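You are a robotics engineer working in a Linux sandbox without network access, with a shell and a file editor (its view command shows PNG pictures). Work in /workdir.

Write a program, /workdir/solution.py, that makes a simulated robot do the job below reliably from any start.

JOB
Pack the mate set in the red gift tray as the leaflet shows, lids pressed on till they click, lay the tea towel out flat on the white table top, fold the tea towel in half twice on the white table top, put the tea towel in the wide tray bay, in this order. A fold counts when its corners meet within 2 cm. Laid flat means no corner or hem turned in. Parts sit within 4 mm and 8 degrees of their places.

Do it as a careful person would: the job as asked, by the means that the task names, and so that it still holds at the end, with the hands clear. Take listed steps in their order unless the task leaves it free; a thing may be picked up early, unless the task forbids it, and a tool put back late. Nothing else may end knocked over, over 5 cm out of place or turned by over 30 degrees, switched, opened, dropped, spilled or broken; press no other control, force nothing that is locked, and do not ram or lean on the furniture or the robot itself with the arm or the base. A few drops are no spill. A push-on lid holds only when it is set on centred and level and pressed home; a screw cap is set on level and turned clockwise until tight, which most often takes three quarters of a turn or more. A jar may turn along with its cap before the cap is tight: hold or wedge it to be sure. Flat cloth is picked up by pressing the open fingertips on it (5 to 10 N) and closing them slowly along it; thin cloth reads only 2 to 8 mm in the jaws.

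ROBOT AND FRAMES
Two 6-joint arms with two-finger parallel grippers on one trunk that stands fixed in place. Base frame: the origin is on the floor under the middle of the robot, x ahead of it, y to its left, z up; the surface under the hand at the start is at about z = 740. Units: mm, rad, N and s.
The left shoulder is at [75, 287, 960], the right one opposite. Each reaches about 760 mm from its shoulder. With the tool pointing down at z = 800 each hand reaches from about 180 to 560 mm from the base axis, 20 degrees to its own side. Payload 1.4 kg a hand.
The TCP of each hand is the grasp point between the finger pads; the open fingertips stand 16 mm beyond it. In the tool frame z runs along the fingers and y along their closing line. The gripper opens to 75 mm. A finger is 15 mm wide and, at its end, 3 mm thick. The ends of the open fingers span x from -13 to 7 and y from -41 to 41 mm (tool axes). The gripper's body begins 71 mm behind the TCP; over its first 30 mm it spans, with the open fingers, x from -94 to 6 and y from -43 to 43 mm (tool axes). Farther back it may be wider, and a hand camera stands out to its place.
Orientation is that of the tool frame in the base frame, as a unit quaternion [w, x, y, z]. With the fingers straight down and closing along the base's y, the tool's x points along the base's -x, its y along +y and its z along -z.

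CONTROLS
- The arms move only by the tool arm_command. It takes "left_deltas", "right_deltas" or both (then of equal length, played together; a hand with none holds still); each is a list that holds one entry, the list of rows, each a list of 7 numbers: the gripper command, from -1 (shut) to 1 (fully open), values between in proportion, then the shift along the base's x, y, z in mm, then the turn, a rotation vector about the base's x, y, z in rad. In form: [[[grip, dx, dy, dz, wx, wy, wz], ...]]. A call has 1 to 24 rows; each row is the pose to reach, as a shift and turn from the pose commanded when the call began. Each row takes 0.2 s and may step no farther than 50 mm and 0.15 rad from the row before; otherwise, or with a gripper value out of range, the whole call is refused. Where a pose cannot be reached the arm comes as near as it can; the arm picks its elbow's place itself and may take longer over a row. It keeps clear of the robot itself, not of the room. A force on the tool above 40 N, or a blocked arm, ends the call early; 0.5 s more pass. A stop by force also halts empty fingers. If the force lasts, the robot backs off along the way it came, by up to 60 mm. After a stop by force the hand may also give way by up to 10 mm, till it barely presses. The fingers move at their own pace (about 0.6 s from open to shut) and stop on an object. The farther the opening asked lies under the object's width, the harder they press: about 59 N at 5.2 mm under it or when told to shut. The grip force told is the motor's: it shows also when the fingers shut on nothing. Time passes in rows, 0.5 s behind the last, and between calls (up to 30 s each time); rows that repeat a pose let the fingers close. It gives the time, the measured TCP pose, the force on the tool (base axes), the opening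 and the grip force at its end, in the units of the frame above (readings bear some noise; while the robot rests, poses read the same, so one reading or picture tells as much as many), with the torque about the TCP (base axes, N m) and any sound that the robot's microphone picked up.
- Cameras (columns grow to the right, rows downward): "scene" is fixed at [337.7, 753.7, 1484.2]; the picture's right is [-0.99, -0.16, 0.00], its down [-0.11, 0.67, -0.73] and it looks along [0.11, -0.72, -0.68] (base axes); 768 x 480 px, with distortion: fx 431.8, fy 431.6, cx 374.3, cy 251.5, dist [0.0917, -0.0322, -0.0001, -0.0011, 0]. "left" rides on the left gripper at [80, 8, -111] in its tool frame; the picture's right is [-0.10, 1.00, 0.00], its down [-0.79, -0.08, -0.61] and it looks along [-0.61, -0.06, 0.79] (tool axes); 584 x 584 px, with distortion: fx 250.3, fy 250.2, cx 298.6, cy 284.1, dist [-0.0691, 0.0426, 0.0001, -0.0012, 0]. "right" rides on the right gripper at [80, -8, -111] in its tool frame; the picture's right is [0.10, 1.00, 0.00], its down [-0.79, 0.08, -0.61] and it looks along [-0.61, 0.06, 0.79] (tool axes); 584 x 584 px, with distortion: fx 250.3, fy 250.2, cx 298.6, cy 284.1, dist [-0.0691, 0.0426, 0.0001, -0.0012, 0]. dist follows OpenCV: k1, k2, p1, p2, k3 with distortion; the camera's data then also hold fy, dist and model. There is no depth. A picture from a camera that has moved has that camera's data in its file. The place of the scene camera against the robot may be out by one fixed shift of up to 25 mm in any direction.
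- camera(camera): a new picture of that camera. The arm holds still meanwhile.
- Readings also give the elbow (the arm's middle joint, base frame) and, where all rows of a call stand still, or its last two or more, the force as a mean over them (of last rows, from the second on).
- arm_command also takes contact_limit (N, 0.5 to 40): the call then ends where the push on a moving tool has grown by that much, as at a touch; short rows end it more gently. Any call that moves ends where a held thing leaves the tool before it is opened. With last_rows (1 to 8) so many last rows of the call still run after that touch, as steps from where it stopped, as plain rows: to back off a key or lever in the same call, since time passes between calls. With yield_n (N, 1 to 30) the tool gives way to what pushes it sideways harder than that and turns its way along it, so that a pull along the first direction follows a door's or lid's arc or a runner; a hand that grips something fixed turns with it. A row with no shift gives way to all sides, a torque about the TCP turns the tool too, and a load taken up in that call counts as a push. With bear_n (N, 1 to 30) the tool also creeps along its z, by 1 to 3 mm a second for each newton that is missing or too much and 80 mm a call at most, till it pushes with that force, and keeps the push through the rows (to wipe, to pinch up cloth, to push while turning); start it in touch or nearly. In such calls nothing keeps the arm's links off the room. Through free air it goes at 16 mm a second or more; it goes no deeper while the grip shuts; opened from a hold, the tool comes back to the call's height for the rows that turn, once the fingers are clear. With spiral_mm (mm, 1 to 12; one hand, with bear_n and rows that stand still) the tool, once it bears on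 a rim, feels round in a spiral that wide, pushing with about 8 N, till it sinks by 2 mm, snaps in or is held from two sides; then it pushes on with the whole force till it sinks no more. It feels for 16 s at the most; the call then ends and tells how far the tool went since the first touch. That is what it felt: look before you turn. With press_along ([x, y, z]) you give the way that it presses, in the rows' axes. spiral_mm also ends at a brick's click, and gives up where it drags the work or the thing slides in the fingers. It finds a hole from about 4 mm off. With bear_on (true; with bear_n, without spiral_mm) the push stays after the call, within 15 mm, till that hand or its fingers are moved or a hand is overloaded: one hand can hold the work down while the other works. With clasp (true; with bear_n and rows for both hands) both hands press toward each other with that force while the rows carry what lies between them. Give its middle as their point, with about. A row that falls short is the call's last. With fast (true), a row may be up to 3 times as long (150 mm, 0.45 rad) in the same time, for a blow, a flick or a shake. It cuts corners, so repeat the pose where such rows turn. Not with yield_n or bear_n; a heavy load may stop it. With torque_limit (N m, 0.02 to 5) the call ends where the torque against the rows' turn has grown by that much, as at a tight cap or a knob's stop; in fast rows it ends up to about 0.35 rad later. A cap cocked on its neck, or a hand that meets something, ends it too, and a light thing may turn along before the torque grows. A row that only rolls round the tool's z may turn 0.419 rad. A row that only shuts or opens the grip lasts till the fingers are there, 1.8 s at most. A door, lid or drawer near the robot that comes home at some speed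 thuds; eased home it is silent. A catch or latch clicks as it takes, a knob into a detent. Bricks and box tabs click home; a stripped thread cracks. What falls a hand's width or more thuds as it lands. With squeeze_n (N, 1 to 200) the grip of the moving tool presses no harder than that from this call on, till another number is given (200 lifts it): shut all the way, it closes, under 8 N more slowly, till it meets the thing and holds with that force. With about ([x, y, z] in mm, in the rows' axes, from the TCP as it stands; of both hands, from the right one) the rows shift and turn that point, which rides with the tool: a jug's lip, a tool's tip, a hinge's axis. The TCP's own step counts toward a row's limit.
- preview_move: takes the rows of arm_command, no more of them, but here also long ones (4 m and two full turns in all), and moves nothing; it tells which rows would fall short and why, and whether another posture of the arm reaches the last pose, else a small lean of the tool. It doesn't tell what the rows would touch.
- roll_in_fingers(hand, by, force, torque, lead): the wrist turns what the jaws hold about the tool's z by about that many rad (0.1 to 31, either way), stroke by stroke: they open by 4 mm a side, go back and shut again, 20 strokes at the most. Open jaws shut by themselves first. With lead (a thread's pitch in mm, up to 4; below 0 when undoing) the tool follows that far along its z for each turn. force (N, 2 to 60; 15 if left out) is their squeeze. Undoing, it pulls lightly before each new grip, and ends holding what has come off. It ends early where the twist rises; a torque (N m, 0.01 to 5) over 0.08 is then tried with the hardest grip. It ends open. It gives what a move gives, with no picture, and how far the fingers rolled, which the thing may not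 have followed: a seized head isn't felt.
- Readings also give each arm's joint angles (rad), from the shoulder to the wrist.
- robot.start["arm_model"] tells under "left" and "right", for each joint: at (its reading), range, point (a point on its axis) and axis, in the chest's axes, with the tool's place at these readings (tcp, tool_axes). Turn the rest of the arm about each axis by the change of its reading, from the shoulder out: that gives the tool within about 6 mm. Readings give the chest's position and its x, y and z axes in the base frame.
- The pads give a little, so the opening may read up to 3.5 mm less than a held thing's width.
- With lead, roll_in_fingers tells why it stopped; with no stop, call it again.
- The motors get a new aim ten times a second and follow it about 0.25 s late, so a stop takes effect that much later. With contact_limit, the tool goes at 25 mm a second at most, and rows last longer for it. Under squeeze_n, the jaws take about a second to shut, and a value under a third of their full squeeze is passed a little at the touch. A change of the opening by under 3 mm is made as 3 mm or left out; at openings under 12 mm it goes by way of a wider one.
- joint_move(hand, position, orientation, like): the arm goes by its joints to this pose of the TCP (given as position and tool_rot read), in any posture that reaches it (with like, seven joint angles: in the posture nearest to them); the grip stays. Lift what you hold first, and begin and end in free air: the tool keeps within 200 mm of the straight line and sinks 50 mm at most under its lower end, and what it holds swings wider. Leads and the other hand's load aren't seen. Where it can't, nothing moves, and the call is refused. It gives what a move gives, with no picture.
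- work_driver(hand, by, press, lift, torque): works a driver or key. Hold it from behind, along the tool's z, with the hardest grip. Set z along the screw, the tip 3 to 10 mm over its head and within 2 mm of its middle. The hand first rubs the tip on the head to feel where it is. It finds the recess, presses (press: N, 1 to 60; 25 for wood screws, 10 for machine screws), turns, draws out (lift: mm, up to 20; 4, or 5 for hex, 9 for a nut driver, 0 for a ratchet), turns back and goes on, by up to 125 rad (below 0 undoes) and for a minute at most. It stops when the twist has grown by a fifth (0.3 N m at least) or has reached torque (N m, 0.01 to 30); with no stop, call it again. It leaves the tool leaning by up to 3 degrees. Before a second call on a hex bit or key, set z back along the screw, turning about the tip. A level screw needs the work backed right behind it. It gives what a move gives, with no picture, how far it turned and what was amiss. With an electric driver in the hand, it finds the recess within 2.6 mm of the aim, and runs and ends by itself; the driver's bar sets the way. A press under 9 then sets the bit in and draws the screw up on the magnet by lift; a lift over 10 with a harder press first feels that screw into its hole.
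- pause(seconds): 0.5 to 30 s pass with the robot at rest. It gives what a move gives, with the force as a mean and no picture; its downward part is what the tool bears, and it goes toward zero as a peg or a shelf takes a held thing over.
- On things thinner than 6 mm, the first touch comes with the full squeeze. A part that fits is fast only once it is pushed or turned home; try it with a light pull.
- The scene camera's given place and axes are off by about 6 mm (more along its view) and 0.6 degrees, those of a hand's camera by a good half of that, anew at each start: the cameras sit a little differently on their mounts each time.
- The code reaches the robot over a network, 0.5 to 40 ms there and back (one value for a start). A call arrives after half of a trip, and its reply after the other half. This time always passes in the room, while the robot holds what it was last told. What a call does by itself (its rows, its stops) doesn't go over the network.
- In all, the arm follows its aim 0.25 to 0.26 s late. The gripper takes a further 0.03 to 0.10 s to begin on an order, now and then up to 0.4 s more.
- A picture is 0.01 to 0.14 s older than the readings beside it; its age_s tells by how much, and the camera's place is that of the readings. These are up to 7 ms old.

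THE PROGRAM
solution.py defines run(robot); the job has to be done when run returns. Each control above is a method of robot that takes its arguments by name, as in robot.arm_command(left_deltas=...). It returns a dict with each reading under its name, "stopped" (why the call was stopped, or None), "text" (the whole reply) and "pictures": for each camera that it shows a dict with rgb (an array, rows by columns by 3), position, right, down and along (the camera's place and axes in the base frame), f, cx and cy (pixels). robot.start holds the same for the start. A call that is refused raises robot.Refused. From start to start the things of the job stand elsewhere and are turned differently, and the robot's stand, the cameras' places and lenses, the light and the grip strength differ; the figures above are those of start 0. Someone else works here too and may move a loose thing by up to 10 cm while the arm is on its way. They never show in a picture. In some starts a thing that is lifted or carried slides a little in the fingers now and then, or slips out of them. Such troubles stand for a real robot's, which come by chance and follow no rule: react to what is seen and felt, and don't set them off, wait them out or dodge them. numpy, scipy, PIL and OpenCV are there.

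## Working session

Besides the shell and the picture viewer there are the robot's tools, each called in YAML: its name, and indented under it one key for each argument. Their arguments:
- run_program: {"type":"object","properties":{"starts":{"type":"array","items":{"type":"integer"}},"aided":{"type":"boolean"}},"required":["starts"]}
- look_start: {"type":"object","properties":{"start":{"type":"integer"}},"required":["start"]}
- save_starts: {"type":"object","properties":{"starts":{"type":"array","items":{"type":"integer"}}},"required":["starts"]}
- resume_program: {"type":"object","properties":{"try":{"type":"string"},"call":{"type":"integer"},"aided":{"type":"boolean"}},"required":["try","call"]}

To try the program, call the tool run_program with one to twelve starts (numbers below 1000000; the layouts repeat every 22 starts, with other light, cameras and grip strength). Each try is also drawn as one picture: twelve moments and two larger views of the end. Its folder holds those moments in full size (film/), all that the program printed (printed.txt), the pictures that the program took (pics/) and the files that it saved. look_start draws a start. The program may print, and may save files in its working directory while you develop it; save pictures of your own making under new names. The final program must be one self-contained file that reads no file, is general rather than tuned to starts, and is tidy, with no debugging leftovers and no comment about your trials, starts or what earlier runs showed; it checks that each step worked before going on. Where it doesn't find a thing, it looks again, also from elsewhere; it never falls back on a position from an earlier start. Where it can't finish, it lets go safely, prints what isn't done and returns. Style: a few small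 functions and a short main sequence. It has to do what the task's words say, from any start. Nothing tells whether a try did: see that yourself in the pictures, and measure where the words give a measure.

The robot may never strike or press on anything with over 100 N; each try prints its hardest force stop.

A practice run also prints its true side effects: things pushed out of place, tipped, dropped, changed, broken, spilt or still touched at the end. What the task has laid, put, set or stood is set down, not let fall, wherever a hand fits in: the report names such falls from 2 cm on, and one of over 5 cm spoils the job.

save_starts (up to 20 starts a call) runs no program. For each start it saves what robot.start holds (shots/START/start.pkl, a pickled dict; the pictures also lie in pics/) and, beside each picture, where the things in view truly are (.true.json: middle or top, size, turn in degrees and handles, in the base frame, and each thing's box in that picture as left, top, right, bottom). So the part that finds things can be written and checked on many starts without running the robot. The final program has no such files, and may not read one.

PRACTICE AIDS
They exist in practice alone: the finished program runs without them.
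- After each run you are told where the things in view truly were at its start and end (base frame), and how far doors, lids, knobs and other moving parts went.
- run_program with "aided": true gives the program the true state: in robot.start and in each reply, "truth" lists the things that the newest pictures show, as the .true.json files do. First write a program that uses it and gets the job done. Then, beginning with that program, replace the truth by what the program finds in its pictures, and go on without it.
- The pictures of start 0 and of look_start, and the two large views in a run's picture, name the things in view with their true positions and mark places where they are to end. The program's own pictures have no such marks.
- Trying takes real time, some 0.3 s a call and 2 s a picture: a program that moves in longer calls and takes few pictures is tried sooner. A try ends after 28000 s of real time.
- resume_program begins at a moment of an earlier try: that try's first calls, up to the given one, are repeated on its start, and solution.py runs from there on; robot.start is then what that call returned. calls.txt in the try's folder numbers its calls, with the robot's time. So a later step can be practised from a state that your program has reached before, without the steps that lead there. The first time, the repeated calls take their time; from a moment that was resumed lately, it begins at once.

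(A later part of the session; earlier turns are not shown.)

View /workdir/v/a.png

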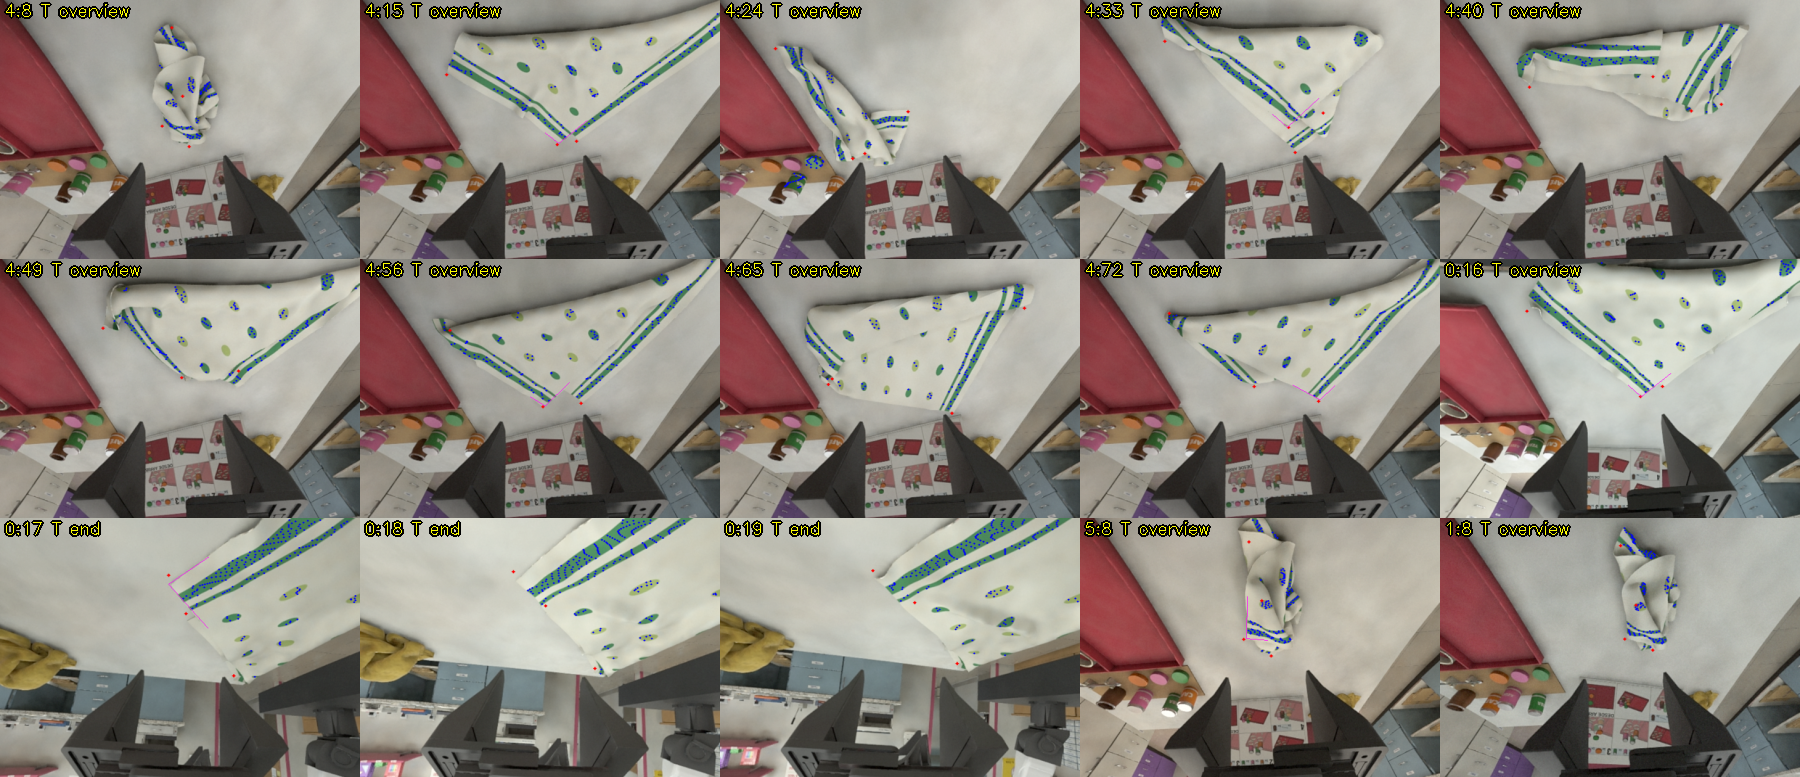

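```bash
cd /workdir; wc -l src/*.py; cat src/core.py
```

```text
  288 src/core.py
   56 src/debug.py
  210 src/hands.py
  318 src/pack.py
  130 src/parts.py
   73 src/towel.py
  127 src/tray.py
  138 src/vision.py
   52 src/x1.py
   70 src/x2.py
   18 src/x3.py
   14 src/x4.py
   67 src/x5.py
   65 src/x6.py
 1626 total
"""Packs the mate set in the gift tray, then spreads, folds and packs the tea towel."""
from itertools import product

import cv2
import numpy as np
from scipy.cluster.hierarchy import fclusterdata
from scipy.interpolate import CubicSpline
from scipy.ndimage import map_coordinates
from scipy.optimize import least_squares
from scipy.spatial.distance import cdist, pdist
from scipy.spatial.transform import Rotation

TABLE = 740.0
UP = np.array([0.0, 0.0, 1.0])
DOWN = np.diag([-1.0, 1.0, -1.0])


class Trouble(Exception):
    """A step could not be done."""


# ---------------------------------------------------------------- geometry

def turn(rotvec):
    return cv2.Rodrigues(np.asarray(rotvec, float))[0]


def turn_vector(matrix):
    return Rotation.from_matrix(matrix).as_rotvec()


def about(axis, angle):
    return turn(np.eye(3)[axis] * angle)


def unit(v):
    v = np.asarray(v, float)
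    return v / (np.linalg.norm(v, axis=-1, keepdims=True) + 1e-9)


def length(v):
    return np.linalg.norm(v, axis=-1)


def at(point, z):
    return np.array([point[0], point[1], z], float)


def heading(v):
    return np.degrees(np.arctan2(v[1], v[0]))


def toward(degrees):
    return np.array([np.cos(np.radians(degrees)), np.sin(np.radians(degrees)), 0.0])


def wrap(degrees, period=360):
    return (degrees + period / 2) % period - period / 2


def placed(pose, points):
    """Points of a thing's own frame, for the thing at this pose. A pose is a point and a frame."""
    return pose[0] + np.asarray(points, float) @ pose[1].T


def joined(first, second):
    return placed(first, second[0]), first[1] @ second[1]


def undone(pose):
    return -pose[0] @ pose[1], pose[1].T


def camera_pose(picture):
    left, _, right = np.linalg.svd(np.transpose([picture["right"], picture["down"], picture["along"]]))
    return np.array(picture["position"], float), left @ right


def facing(yaw, tilt=0.0):
    """Fingers down, camera looking toward `yaw`, fingertips swung forward by `tilt` degrees."""
    return about(2, np.radians(yaw)) @ about(1, -np.radians(tilt)) @ DOWN


# ---------------------------------------------------------------- arms

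JOINT_LOW = np.array([-2.4, -1.35, 0.62, -1.45, -1.4, -1.96])
JOINT_HIGH = np.array([2.4, 1.95, 2.75, 1.45, 1.4, 1.96])
STIFFNESS = np.array([50.0, 75, 80, 10, 5, 5]) * 1000  # N mm per rad
LEANS = sorted(product(range(-50, 100, 2), range(-90, 91, 10)), key=lambda pair: abs(pair[0]) + 2.5 * abs(pair[1]))
HAND_BALLS = np.array([(x, side * y, z, radius) for side in (1, -1) for x, y, z, radius in (
    (4, 35, 12, 4), (-4, 35, 12, 4), (2, 37, -3, 4), (-14, 37, -3, 4), (0, 40, -22, 7), (-26, 40, -22, 7),
    (-4, 46, -42, 10), (-38, 46, -42, 10), (-10, 30, -84, 17), (-45, 30, -84, 17), (-80, 30, -84, 17),
    (-20, 50, -115, 25), (-70, 50, -115, 25), (80, 14, -120, 28), (35, 0, -125, 25), (60, 0, -70, 6), (42, 0, -35, 6))])


def forward(q):
    """Pose of the TCP, from the foot of the arm, at the joint angles q."""
    frame = about(2, q[0])
    point = frame @ [20, 0, 0]
    for angle, link in ((q[1], [0, 0, 264]), (q[2] - np.pi / 2, [245, 0, 60]), (q[3] - np.pi / 2, [0, 0, -74])):
        frame = frame @ about(1, angle)
        point = point + frame @ link
    frame = frame @ about(0, q[4]) @ about(2, -q[5])
    return point + frame @ [-44, 0, -166], frame @ DOWN


def inverse(point, frame):
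    """Joint angles for a pose of the TCP; beyond its reach the arm is taken as stretched."""
    wrist = point - frame @ [44, 0, 166]
    swing = np.arctan2(wrist[1], wrist[0])
    local = about(2, -swing) @ frame
    pitch = np.arctan2(local[0, 2], -local[2, 2])
    out = np.hypot(wrist[0], wrist[1]) - 20 - 74 * np.sin(pitch)
    up = wrist[2] + 74 * np.cos(pitch)
    upper, fore = 264, np.hypot(245, 60)
    bend = np.arccos(np.clip((out ** 2 + up ** 2 - upper ** 2 - fore ** 2) / (2 * upper * fore), -1, 1))
    shoulder = np.arctan2(out, up) - np.arctan2(fore * np.sin(bend), upper + fore * np.cos(bend))
    elbow = bend + np.arctan2(60, 245)
    return np.array([swing, shoulder, elbow, np.pi - pitch - shoulder - elbow,
                     np.arcsin(np.clip(local[1, 2], -1, 1)), np.arctan2(local[1, 0], local[1, 1])])


def friction(q):
    """How far each joint stays behind its command."""
    return np.radians([0.22, max(0.52, 0.0018 * (length(forward(q)[0][:2]) - 40)), 0.48, 0.43, 0.33, 0.33])


def give(q):
    """How far each joint gives way to a push of 1 N from below."""
    return np.array([forward(q + step)[0][2] - forward(q)[0][2] for step in np.eye(6) * 0.001]) * 1000 / STIFFNESS


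def off_base(pose):
    """How far the hand stays from the robot's base plate, which overhangs the table."""
    x, y, z = placed(pose, HAND_BALLS[:, :3]).T
    return (length(np.maximum(np.c_[x - 163, np.abs(y) - 475, np.abs(z - 877) - 42], 0)) - HAND_BALLS[:, 3]).min()


class Arm:
    """One arm. Its poses are true ones: the readings, corrected by what its camera has seen."""

    def __init__(self, robot, name):
        self.robot, self.name = robot, name
        self.side = 1 if name == "left" else -1
        self.foot = np.array([60.0, 300.0 * self.side, 960.0])
        self.errors = np.zeros(12)  # joint offsets, shift of the foot, turn of the camera
        self.lens_shift = np.zeros(3)
        self.white = np.full(3, 190.0)
        self.lag = self.lead = self.strain = np.zeros(6)
        self.read(robot.start)
        self.gap = self.opening
        self.mount = joined(undone(self.pose()), camera_pose(robot.start["pictures"][name]))

    def read(self, reply):
        w, x, y, z = reply[self.name + "_tool_rot"]
        self.q = inverse(reply[self.name + "_position"] - self.foot, Rotation.from_quat([x, y, z, w]).as_matrix())
        self.opening = reply[self.name + "_opening"]
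        self.force = np.array(reply[self.name + "_wrist_force"], float)

    def pose(self, q=None, errors=None):
        errors = self.errors if errors is None else errors
        point, frame = forward((self.q if q is None else q) + errors[:6])
        return point + self.foot + errors[6:9], frame

    def eye(self, q=None, errors=None):
        """The true pose of the hand's camera."""
        errors = self.errors if errors is None else errors
        return joined(self.pose(q, errors), (self.mount[0] + self.lens_shift, self.mount[1] @ turn(errors[9:])))

    @property
    def point(self):
        return self.pose()[0]

    @property
    def frame(self):
        return self.pose()[1]

    def joints(self, point, frame):
        return inverse(point - self.foot - self.errors[6:9], frame) - self.errors[:6]

    def reaches(self, point, frame, margin=0.0):
        q = self.joints(point, frame)
        return bool(np.all(q > JOINT_LOW + margin) and np.all(q < JOINT_HIGH - margin))

    def bearing(self, point):
        return heading(np.asarray(point)[:2] - self.foot[:2])

    def leaned(self, point, frame):
        """The frame, swung outward or inward, and turned if need be, just far enough for the arm to reach the point."""
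        axis = toward(self.bearing(point) - 90)
        for lean, spin in LEANS:
            swung = turn(axis * np.radians(lean)) @ about(2, np.radians(spin)) @ frame
            if self.reaches(point, swung) and off_base((point, swung)) > 0:
                return swung
        raise Trouble(f"the {self.name} hand cannot reach {np.round(point)}")

    def commands(self, poses, pushes):
        """Joint angles to command for these true poses and downward pushes, each joint led by its friction."""
        q, lag, result = self.q + self.strain, self.lag - self.strain, []
        for pose, push in zip(poses, pushes):
            goal = self.joints(*pose)
            self.strain = -push * give(goal) if push else np.zeros(6)
            lag = np.clip(lag + 8 * (goal + self.strain - q), -friction(goal), friction(goal))
            q = goal + self.strain
            result.append(q + lag)
        self.lead = lag
        return result

    def follow(self, reply, command, touching):
        """Takes in a reply and keeps track of how far the command leads each joint."""
        self.read(reply)
        self.lag, band = command - self.q, friction(self.q)
        if reply["stopped"] or not touching:
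            self.lag = np.where(np.abs(self.lead) > 0.95 * band, self.lead, np.clip(self.lag, -band, band))
            self.strain = np.zeros(6)


def between(start, end, share):
    """The pose that lies this share of the way from one pose to another."""
    return (start[0] + (end[0] - start[0]) * share,
            turn(turn_vector(end[1] @ start[1].T) * share) @ start[1])


def in_rows(paths, step):
    """Cuts paths of equally many poses into rows that are no longer than `step`."""
    here = {arm: arm.pose() for arm in paths}
    rows = {arm: [] for arm in paths}
    for index in range(len(next(iter(paths.values())))):
        count = max(max(length(path[index][0] - here[arm][0]) / step,
                        length(turn_vector(path[index][1] @ here[arm][1].T)) / 0.1) for arm, path in paths.items())
        count = max(1, int(np.ceil(count)))
        for arm, path in paths.items():
            for k in range(1, count + 1):
                point, frame = between(here[arm], path[index], k / count)
                rows[arm].append((point, frame if arm.reaches(point, frame, -0.05) else arm.leaned(point, frame)))
            here[arm] = path[index]
    return rows


def play(rows, gaps=None, pushes=None, **options):
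    """Sends rows of true poses, optionally with finger gaps and downward pushes, in as many calls as it takes."""
    count = len(next(iter(rows.values())))
    touching, pushes = pushes is not None, np.zeros(count) + (0 if pushes is None else pushes)
    for first in range(0, count, 24):
        deltas, last = {}, {}
        for arm, poses in rows.items():
            origin = previous = forward(arm.q + arm.lag)
            deltas[arm.name + "_deltas"] = [lines := []]
            for k, command in enumerate(arm.commands(poses[first:first + 24], pushes[first:])):
                pose = forward(command)
                size = max(length(pose[0] - previous[0]) / 49, length(turn_vector(pose[1] @ previous[1].T)) / 0.145)
                previous = pose = between(previous, pose, 1 / max(size, 1))
                arm.gap = gaps[arm][first + k] if gaps and arm in gaps else arm.gap
                lines.append([float(v) for v in (np.clip(arm.gap / 37.5 - 1, -1, 1), *(pose[0] - origin[0]),
                                                 *turn_vector(pose[1] @ origin[1].T))])
            last[arm] = inverse(*previous)
        reply = arm.robot.arm_command(**deltas, **options)
        for arm in rows:
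            arm.follow(reply, last[arm], touching)
        note(reply, rows, first, options)  #D
        if reply["stopped"]:
            break
    return reply


def travel(paths, step=35.0, within=8.0, **options):
    """Moves one or both hands along their paths, and makes up for a miss at the end."""
    for _ in range(4):
        reply = play({arm: rows + rows[-1:] for arm, rows in in_rows(paths, step).items()}, **options)
        paths = {arm: path[-1:] for arm, path in paths.items()}
        if reply["stopped"] or all(length(arm.point - path[0][0]) < within for arm, path in paths.items()):
            break
    return reply


def move(arm, point, frame=None, **options):
    return travel({arm: [(np.asarray(point, float), arm.frame if frame is None else frame)]}, **options)


def fingers(gaps, rows=3, **options):
    """Takes the fingers of one or both hands to these gaps while the hands hold still."""
    return play({arm: [arm.pose()] * (rows + 1) for arm in gaps},
                {arm: [*np.linspace(arm.gap, gap, rows + 1)[1:], gap] for arm, gap in gaps.items()}, **options)


def ease(*arms):
    """Takes the push off hands that press on something."""
    return play({arm: [arm.pose()] * 4 for arm in arms}, pushes=0)
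```

```bash
cd /workdir; cat src/hands.py src/x6.py src/debug.py
```

```text
# ---------------------------------------------------------------- handling cloth

def tip_at(point, frame):
    """The hand's pose with its fingertips at this point."""
    return point - frame @ [7 * np.clip(-12 * frame[2, 0], -1, 1), 0, 16], frame


def tips(arm):
    return 2 * arm.point - tip_at(arm.point, arm.frame)[0]


def yaw_of(frame):
    return heading(frame[:, 1]) - 90


def level_frame(arm, point, yaw, leeway):
    """A steep frame with level fingertips, near this yaw, in which the hand can pinch at the point."""
    options = product(range(-leeway, leeway + 1, 10), range(-28, 61, 4))
    for swing, tilt in sorted(options, key=lambda option: 0.7 * abs(option[0]) + abs(option[1])):
        poses = [tip_at(at(point, TABLE + z), facing(yaw + swing, tilt)) for z in (0, 60)]
        if all(arm.reaches(*pose, 0.04) and off_base(pose) > 0 for pose in poses):
            return poses[0][1]
    raise Trouble(f"the {arm.name} hand cannot reach the towel")


def sweep(paths, frames, step=30.0, within=12.0):
    """Takes the fingertips along these points; the hands lean away from the given frames only as reach demands."""
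    def pose(arm, point):
        return tip_at(point, arm.leaned(tip_at(point, frames[arm])[0], frames[arm]))

    return travel({arm: [pose(arm, np.array(point, float)) for point in points] for arm, points in paths.items()}, step, within)


def towel_view(bench, arm, pose):
    """A picture from this pose of the open hand, without the packed half of the tray."""
    arm.gap = 75
    move(arm, pose[0], arm.leaned(*pose), step=45, within=25)
    view = View(arm)
    view.hide(placed(bench.tray, [(x, y, z) for x in (-150, 150) for y in (-212, -40) for z in (0, 100)]))
    hide_board(view)  #D
    return view


def look_down(bench, arm, point, frame):
    """A close picture of a place on the table, from a hand that stands much as it will when it grips there."""
    frame = facing(yaw_of(frame), max(0.0, np.degrees(np.arcsin(-frame[2, 0]))))
    return towel_view(bench, arm, (at(point, CLOTH) - frame @ [35, 0, 165], frame))


def pinch(arm, point, frame, gap, push=7, roll=0):
    """Presses the open fingertips on the cloth, closes them along it and lifts a little. Tells whether they hold it."""
    arm.gap = gap
    frame = frame @ about(0, np.radians(roll)); up = abs(np.sin(np.radians(roll))) / 2
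    sweep({arm: [at(point, TABLE + 80), at(point, TABLE + 25 + up * gap)]}, {arm: frame}, 40, 4)
    play({arm: [tip_at(at(point, TABLE + z + up * gap), frame) for z in (16, 8, 3, 2, 2, 2)]}, pushes=[0, 0, 0, 2, 4, 5])
    floor = tips(arm)[2] - up * gap
    say('floor', round(floor - TABLE, 1))  #D
    gaps = [*np.linspace(gap, 0, 9), *[0] * 7]
    play({arm: [tip_at(at(point, floor + z + up * g), frame) for g, z in zip(gaps, [0] * 14 + [6, 12])]},
         {arm: gaps}, [push] * 12 + [3, 0, 0, 0])
    if tips(arm)[2] < floor + 6:
        move(arm, *tip_at(at(point, floor + 12), frame))
    return has_cloth(arm)


def has_cloth(arm):
    return arm.gap == 0 and arm.opening > 0.7


def release(arms, gap=44):
    """Opens the fingers just over the table and draws them up out of the cloth."""
    frames = {arm: facing(yaw_of(arm.frame)) for arm in arms}
    if any(tips(arm)[2] > TABLE + 35 for arm in arms):
        sweep({arm: [at(tips(arm), TABLE + 20)] for arm in arms}, frames)
    fingers({arm: gap for arm in arms})
    sweep({arm: [tips(arm) + 50 * UP, tips(arm) + 130 * UP] for arm in arms}, frames, 25, 40)


# ---------------------------------------------------------------- laying the towel out

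CORNER_GRIP = np.array([28.0, 19.0, 0.0])
NEAR_EDGE = 224.0


def park(arm):
    move(arm, np.array([350, 430 * arm.side, 980.0]), facing(0, 5), step=45, within=50)


def overview(bench, stacked=False):
    """The open corners and the green points of the towel, from three pictures of the left hand."""
    park(bench.right)
    corners, green = [], []
    for y in (400, 230, 60):
        view = towel_view(bench, bench.left, (np.array([285, bench.right_edge + y, 1030]), facing(0, 6)))
        corners += [(length(pose[0] - view.eye[0]), pose) for pose in corners_in(view, stacked)]
        green.append(green_points(view))
    distinct = []
    for _, pose in sorted(corners, key=lambda entry: entry[0]):
        distinct += [] if corner_near(distinct, pose[0], 30) else [pose]
    say('corners', [c[0][:2].round() for c in distinct])  #D
    return distinct, np.vstack(green)


def flat_corners(corners):
    """Near right, near left, far right and far left corner, if the towel lies flat in front of the robot; else None."""
    for first in corners:
        places = placed(first, [[0, 0, 0], [TOWEL[0], 0, 0], [0, TOWEL[1], 0], [*TOWEL, 0]])
        four = [corner_near(corners, place, 70) for place in places]
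        if first[1][1, 0] > 0.95 and first[1][0, 1] > 0 and all(four):
            misses = pdist([pose[0][:2] for pose in four]) - pdist(places)
            say('flat misses', misses)  #D
            if np.abs(misses).max() < 20 and all(abs(pose[0][0] - NEAR_EDGE - 20) < 45 for pose in four[:2]):
                return four
    return None


def ends_to_lift(corners, green):
    """Where the right and the left hand are to take the towel: at the ends of what is most likely a long edge."""
    outline = at(np.zeros(2), CLOTH) + np.pad(cv2.approxPolyDP(cv2.convexHull(np.float32(green[:, :2])), 35, True)[:, 0], ((0, 0), (0, 1)))
    options = []
    for ends in zip(outline, np.roll(outline, 1, 0)):
        striped = np.mean([length(green - point).min() < 20 for point in line(*ends, 12)])
        options.append((200 + abs(length(ends[0] - ends[1]) - 420) + 100 * striped, ends))
    for pose in corners:
        ends = placed(pose, [[0, 0, 0], [TOWEL[0] - 20, 0, 0]])
        if (off := length(green - ends[1]).min()) < 80 and length(green - ends[0]).min() < 40 and ends[:, 0].min() > 170:
            options.append((off + 40 * (corner_near(corners, ends[1], 80) is None) + 0.05 * ends[:, 0].sum(), ends))
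    ends = min(options, key=lambda option: option[0])[1]
    if length(ends[0] - ends[1]) < 330:
        ends = outline[list(np.unravel_index(cdist(outline, outline).argmax(), (len(outline),) * 2))]
    return sorted(ends, key=lambda end: end @ toward(60))


def take_end(bench, arm, end, other):
    """Pinches the corner, or else the outermost stripes, at one end. Returns the yaw for holding it, or None."""
    inward = unit(other - end)
    for attempt in range(3):
        along = heading(-inward * arm.side)
        view = look_down(bench, arm, end + 40 * inward, level_frame(arm, end + 20 * inward, along, 90))
        green = green_points(view)
        green = green[length(green - end) < 110]
        corner = corner_near(corners_in(view), end, 70)
        if corner and corner[1][:, 0] @ inward > 0.8:
            end, along = corner[0], heading(-corner[1][:, 0] * arm.side)
            point = placed(corner, CORNER_GRIP + [3 * attempt, 9 * attempt, 0])
        elif len(green):
            end = green[(green @ inward).argmin()]
            point = green[length(green - end) < 42].mean(0) + (3 + 9 * attempt) * inward
        else:
            return None
        frame = level_frame(arm, point, along, 90)
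        say('take_end', arm.name, bool(corner), point, round(along), round(yaw_of(frame)), 24 + 10 * attempt)  #D
        if pinch(arm, point, frame, 24 + 10 * attempt):
            return float(np.clip(90 + wrap(yaw_of(frame) - along), 0, 100))
        release([arm])
    return None


def stretch(bench, frames):
    """Lifts the towel and draws the hands apart until it is taut. Returns the y of each hand, or None after a slip."""
    left, right = bench.left, bench.right
    start, span = bench.right_edge + CORNER_GRIP[0], length(tips(left) - tips(right))
    sweep({arm: [tips(arm) + 110 * UP] for arm in frames}, {arm: arm.frame for arm in frames}, within=40)
    for wanted in np.arange(max(span - 15, 270), 580, 24):
        sweep({right: [[400, start, 960]], left: [[400, start + wanted, 960]]}, frames, within=40)
        span = tips(left)[1] - tips(right)[1]
        say('stretch', round(wanted), round(span))  #D
        if not (has_cloth(left) and has_cloth(right)):
            return None
        if 9 < wanted - span < 40:
            break
    return {right: start, left: start + span - 6}


def lay_out(bench, yaws):
    """Lets the towel hang from both hands and draws it down onto the table, toward the robot."""
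    frames = {arm: facing(yaw) for arm, yaw in yaws.items()}
    if sides := stretch(bench, frames):
        for way in ([(430, 1110), (570, 1100), (570, 1100)], [(550, 1045), (NEAR_EDGE + 55, 775), (NEAR_EDGE + 24, 748)]):
            sweep({arm: [[x, y, z] for x, z in way] for arm, y in sides.items()}, frames, 25)
        scene('lay')  #D
    release(list(frames))


def spread(bench):
    """Lifts and lays the towel until it lies flat. Returns its corners."""
    left, right = bench.left, bench.right
    for attempt in range(6):
        TAG[0] = 'T overview'  #D
        corners, green = overview(bench)
        if four := flat_corners(corners):
            return four
        if len(green) < 30:
            raise Trouble("the towel is not to be seen")
        first, second = ends_to_lift(corners, green)
        park(left)
        TAG[0] = 'T end'  #D
        if (yaw := take_end(bench, right, first, second)) is None:
            continue
        if length(first - second) < 350:
            aside = at([300, tips(right)[1] - 130], TABLE + 45)
            sweep({right: [tips(right) + [10, -20, 30], aside]}, {right: facing(75, 20)})
        TAG[0] = 'T end'  #D
        if (other_yaw := take_end(bench, left, second, first)) is None:
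            release([right])
        else:
            lay_out(bench, {right: yaw, left: other_yaw})
    raise Trouble("the towel does not lie flat")


class Desk: pass
def main(robot):
    L, R = Arm(robot, 'left'), Arm(robot, 'right')
    TAG[0] = 'cal'; N = start_no(); say('start', N)
    b = Desk(); b.left, b.right = L, R
    b.tray = calibrate(R)
    move(R, [330, -580, 1000], facing(-30, 10))
    calibrate(L, b.tray)
    d = b.tray[0] - at(TRUTH['red gift tray']['centre'], TABLE)
    for n in ('green tin lid', 'green yerba tin'):
        if n in TRUTH: BOARD.append(np.vstack([circle(TRUTH[n]['centre'] + d + [0, 0, z], 42) for z in ((-10, 15) if 'lid' in n else (-45, 45))]))
    b.right_edge = b.tray[0][1] + 212 + 50
    if N == 0:
        park(L); park(R)
        for a, y in ((R, 100), (L, 400)):
          for yaw, tilt in ((-30, 0), (0, 0), (0, -20), (30, 0), (30, -20), (60, 0), (60, -20), (75, 0), (90, 0), (90, 20), (90, -20), (105, 0)):
            o = forward(a.q + a.lag); rows = []; xs = range(300, 160, -8); mine = 0
            for x in xs:
                pose = np.array([x, y, 756.]), facing(yaw, tilt); mine = x if off_base(pose) > 0 and a.reaches(*pose) else mine
                p = forward(a.joints(*pose)); rows.append([1, *map(float, p[0] - o[0]), *map(float, turn_vector(p[1] @ o[1].T))])
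            t = robot.preview_move(**{a.name + '_deltas': [rows]})['text']; m = __import__('re').search(r'\(row (\d+): ([^;]*)', t)
            say('PREVIEW', a.name, yaw, tilt, 'mine', mine, 'true', m and (xs[int(m[1]) - 1] + 8, m[2]))
    four = spread(b)
    scene('flat')
    inset, gap, strip, iron = [(19, 24, 26, 0), (30, 28, 38, 0), (19, 24, 26, 25), (15, 16, 19, 0)][N % 4]
    P, G, F = {}, {}, {}
    park(L)
    for a, near, far in ((R, four[0], four[2]), (L, four[1], four[3])):
        yaw = heading(four[1][0] - four[0][0]); TAG[0] = 'T corner'
        far = corner_near(corners_in(look_down(b, a, placed(far, [50, 50, 0]), facing(yaw))), far[0], 50) or far
        near = corner_near(corners_in(look_down(b, a, placed(near, [50, 50, 0]), facing(yaw))), near[0], 50) or near
        say('near far', near[0], far[0])
        P[a], G[a] = placed(near, [25, inset, 0]), placed(far, [25, strip, 0]); F[a] = level_frame(a, P[a], yaw, 20)
        pinch(a, P[a], F[a], gap) or (release([a]), pinch(a, P[a] + [6, 0, 0], F[a], gap + 6)); TAG[0] = 'T pinched'; View(a)
    arc = [(.06, 50), (.25, 110), (.5, 135), (.75, 95), (.92, 40), (1, 9)]
    sweep({a: [at(P[a] + (G[a] - P[a]) * s, TABLE + z) for s, z in arc] for a in P}, F, 20, 4); TAG[0] = 'T fold1 held'; View(R); View(L)
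    fingers({a: 44 for a in P}); TAG[0] = 'T fold1 open'; View(R)
    if iron: sweep({a: [at(G[a] + iron * unit(G[a] - P[a]), TABLE + 9)] for a in P}, F, 10)
    release([L, R]); TAG[0] = 'T fold1 overview'
    cs, _ = overview(b, True); scene('fold1')
    tr, tl = (corner_near(cs, f[0], 50) or f for f in four[2:])
    yaw = heading(-tl[1][:, 1]); TAG[0] = 'T fold1 corner'
    tr = corner_near(corners_in(look_down(b, L, placed(tr, [50, 70, 0]), facing(yaw)), True), tr[0], 40) or tr
    V = [(26, 30, 7, 0), (38, 56, 12, 0), (12, 44, 7, 10), (14, 50, 7, 25)]; V = V[N % 4:] + V[:N % 4]; got = []
    for k in range(5):
        inset, gap, push, roll = V[k] if k < 4 else V[int(np.argmax(got))]; TAG[0] = 'T fold1 corner'
        tl = corner_near(corners_in(look_down(b, L, placed(tl, [50, 70, 0]), facing(yaw)), True), tl[0], 40) or tl
        p, g = placed(tl, [inset, 80, 0]), placed(tr, [inset + gap / 2 - 8, 80, 0]); FL = level_frame(L, p, yaw, 10)
        pinch(L, p, FL, gap, push, roll); got.append(L.opening); sweep({L: [at(p, TABLE + 60)]}, {L: FL}); say('TWO', (inset, gap, push, roll), L.opening)
        TAG[0] = f'T two {inset} {gap} {roll} op{L.opening}'; View(L)
        if k < 4: sweep({L: [placed(tl, [inset + gap / 2 - 15, 80, 10])]}, {L: FL}); release([L], gap + 10)
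    arc = [(.06, 60), (.25, 145), (.5, 180), (.75, 125), (.92, 50), (1, 14)]
    sweep({L: [at(p + (g - p) * s, TABLE + z) for s, z in arc]}, {L: FL}, 20, 4); TAG[0] = 'T fold2 held'; View(L); scene('fold2 held')
    release([L], gap + 12); TAG[0] = 'T fold2 overview'; overview(b, True); park(L); scene('fold2')
    inset, gap = [(14, 44), (30, 60)][N // 2 % 2]; TAG[0] = 'T fold2 corner'
    tr = corner_near(corners_in(look_down(b, R, placed(tr, [100, 80, 0]), facing(yaw)), True), tr[0], 40) or tr
    p = placed(tr, [224 - inset, 82, 0]); FR = level_frame(R, p, yaw, 10)
    pinch(R, p, FR, gap); TAG[0] = 'T pinched'; View(R)
    sweep({R: [at(placed(tr, [190, 82, 0]), 830), at(placed(tr, [70, 82, 0]), 960), at(placed(tr, [20, 82, 0]), 1020)]}, {R: FR}, 25); scene('carry')
    T = lambda x, z: placed(b.tray, BAY + [x, 0, z]); FB = facing(90 + heading(b.tray[1][:, 0]))
    sweep({R: [T(140, 275), T(140, 275)]}, {R: FB}, 25); scene('carry')
    sweep({R: [T(130, 225), T(-60, 50), T(-95, 18)]}, {R: FB}, 20); TAG[0] = 'T bay held'; View(R)
    release([R], gap); TAG[0] = 'T bay'; look_from(R, T(20, 240), 0, 0); scene('bay')


import pickle, time, traceback
np.set_printoptions(precision=1, suppress=True, linewidth=200)
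LOG = open("log.txt", "w")
PICS = []
FITS = []
SCORE = [0, 0]
TRUTH = {}
T0 = time.time()
def say(*a):
    print(*a, file=LOG, flush=True)
def note(reply, rows, first, options):
    for arm, poses in rows.items():
        p, R = poses[min(first + 23, len(poses) - 1)]
        say(f"  t{reply['time_s']:.1f} r{time.time()-T0:.0f} {arm.name[0]} n{len(poses)}", p, 'e', arm.point - p, np.degrees(turn_vector(arm.frame @ R.T)), 'F', arm.force, 'op', arm.opening, options or '', reply['stopped'] or '')
    extra = [l for l in reply['text'].split('\n') if not l.startswith(('left_', 'right_', 'chest', 'time_s')) and 'joints allow' not in l]
    extra = [l[:110] for l in extra if 'stops so far' not in l]
    if extra: say('    >>', extra)
TAG = ['']
def keep(reply, name, arm=None, tag=''):
    tag = tag or TAG[0]; del FITS[:]
    p = reply['pictures'][name]
    for t in reply.get('truth') or []: TRUTH[t['name']] = t
    PICS.append(dict(cam=name, tag=tag, taken=reply.get('taken'), pic={k: (cv2.imencode('.png', np.array(p[k]))[1] if k == 'rgb' else p[k]) for k in p.keys()}, truth=reply.get('truth'),
        arm=arm and {k: v for k, v in arm.__dict__.items() if k != 'robot'}))
    t = TRUTH.get('tea towel')
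    say('PIC', len(PICS) - 1, name, tag, *((np.array(t['own_corners']).astype(int).tolist(), t['lies_open'], t['top_z']) if t and (tag.startswith('T') or name == 'scene') else ()))
def shot(robot, name, arm=None, tag='T'):
    keep(robot.camera(camera=name), name, arm, tag)
def corners():
    return np.array(TRUTH['tea towel']['own_corners'])
def run(robot):
    ROBOT.append(robot)
    try:
        main(robot)
    except Exception:
        say(traceback.format_exc()); print(traceback.format_exc()[-150:])
    pickle.dump(PICS, open('log.pkl', 'wb'))
NAMES = {("tin", "green"): "green yerba tin", ("tin", "pink"): "pink sugar tin", ("tin", "orange"): "orange coffee tin", ("cup", "cup"): "wooden mate cup",
         ("lid", "green"): "green tin lid", ("lid", "pink"): "pink tin lid", ("lid", "orange"): "orange tin lid", "straw": "steel drinking straw"}
def true_miss(key):
    if NAMES[key] not in TRUTH: return ''
    t, tr = TRUTH[NAMES[key]], TRUTH['red gift tray']
    P = at(tr['centre'], 740), about(2, np.radians(wrap(tr['yaw'], 90)))
    goal = STRAW_SEAT[0] if key == 'straw' else at(RINGS[key[1]], SEAT_HEIGHTS[key[0]] + HEIGHTS[key[0]] / 2)
    return f"TRUE {placed(P, goal) - t['centre']} tilt {t['tilt']} tray {tr['centre'][:2]} {tr['yaw']}"
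SCENES = np.array([[338, 754, 1484], [236, 1400, 1979], [-519, 797, 2226], [156, -425, 1776], [208, -835, 1928], [-326, 812, 2268], [331, 1068, 1771], [42, -158, 2112], [104, 756, 1421], [116, 385, 1684], [344, 506, 1565], [246, 730, 1453], [-216, 669, 1892], [68, 250, 2211], [-287, 766, 2322], [-362, -1708, 2275], [163, 761, 1502], [169, -710, 1705], [14, 1080, 1592], [42, -868, 2013], [-100, -1410, 1892], [262, -1164, 1674], [230, 790, 1944], [-216, 1721, 2261], [68, 263, 1856], [169, -256, 1815], [301, -577, 1696], [211, -574, 1701], [310, 1028, 1818], [230, -591, 1612], [183, -901, 1413], [209, 607, 1507], [78, 858, 1632], [-60, 1000, 2182], [78, -877, 1955], [-503, 854, 2146], [-17, 392, 1730], [175, 710, 1536], [-796, -2533, 1814], [73, 913, 1107]])
ROBOT = []
def start_no():
    return int(length(SCENES - ROBOT[0].start['pictures']['scene']['position']).argmin())
def scene(tag):
    shot(ROBOT[0], 'scene', None, tag)
BOARD = []
def hide_board(view):
    for p in BOARD: view.hide(p)
```

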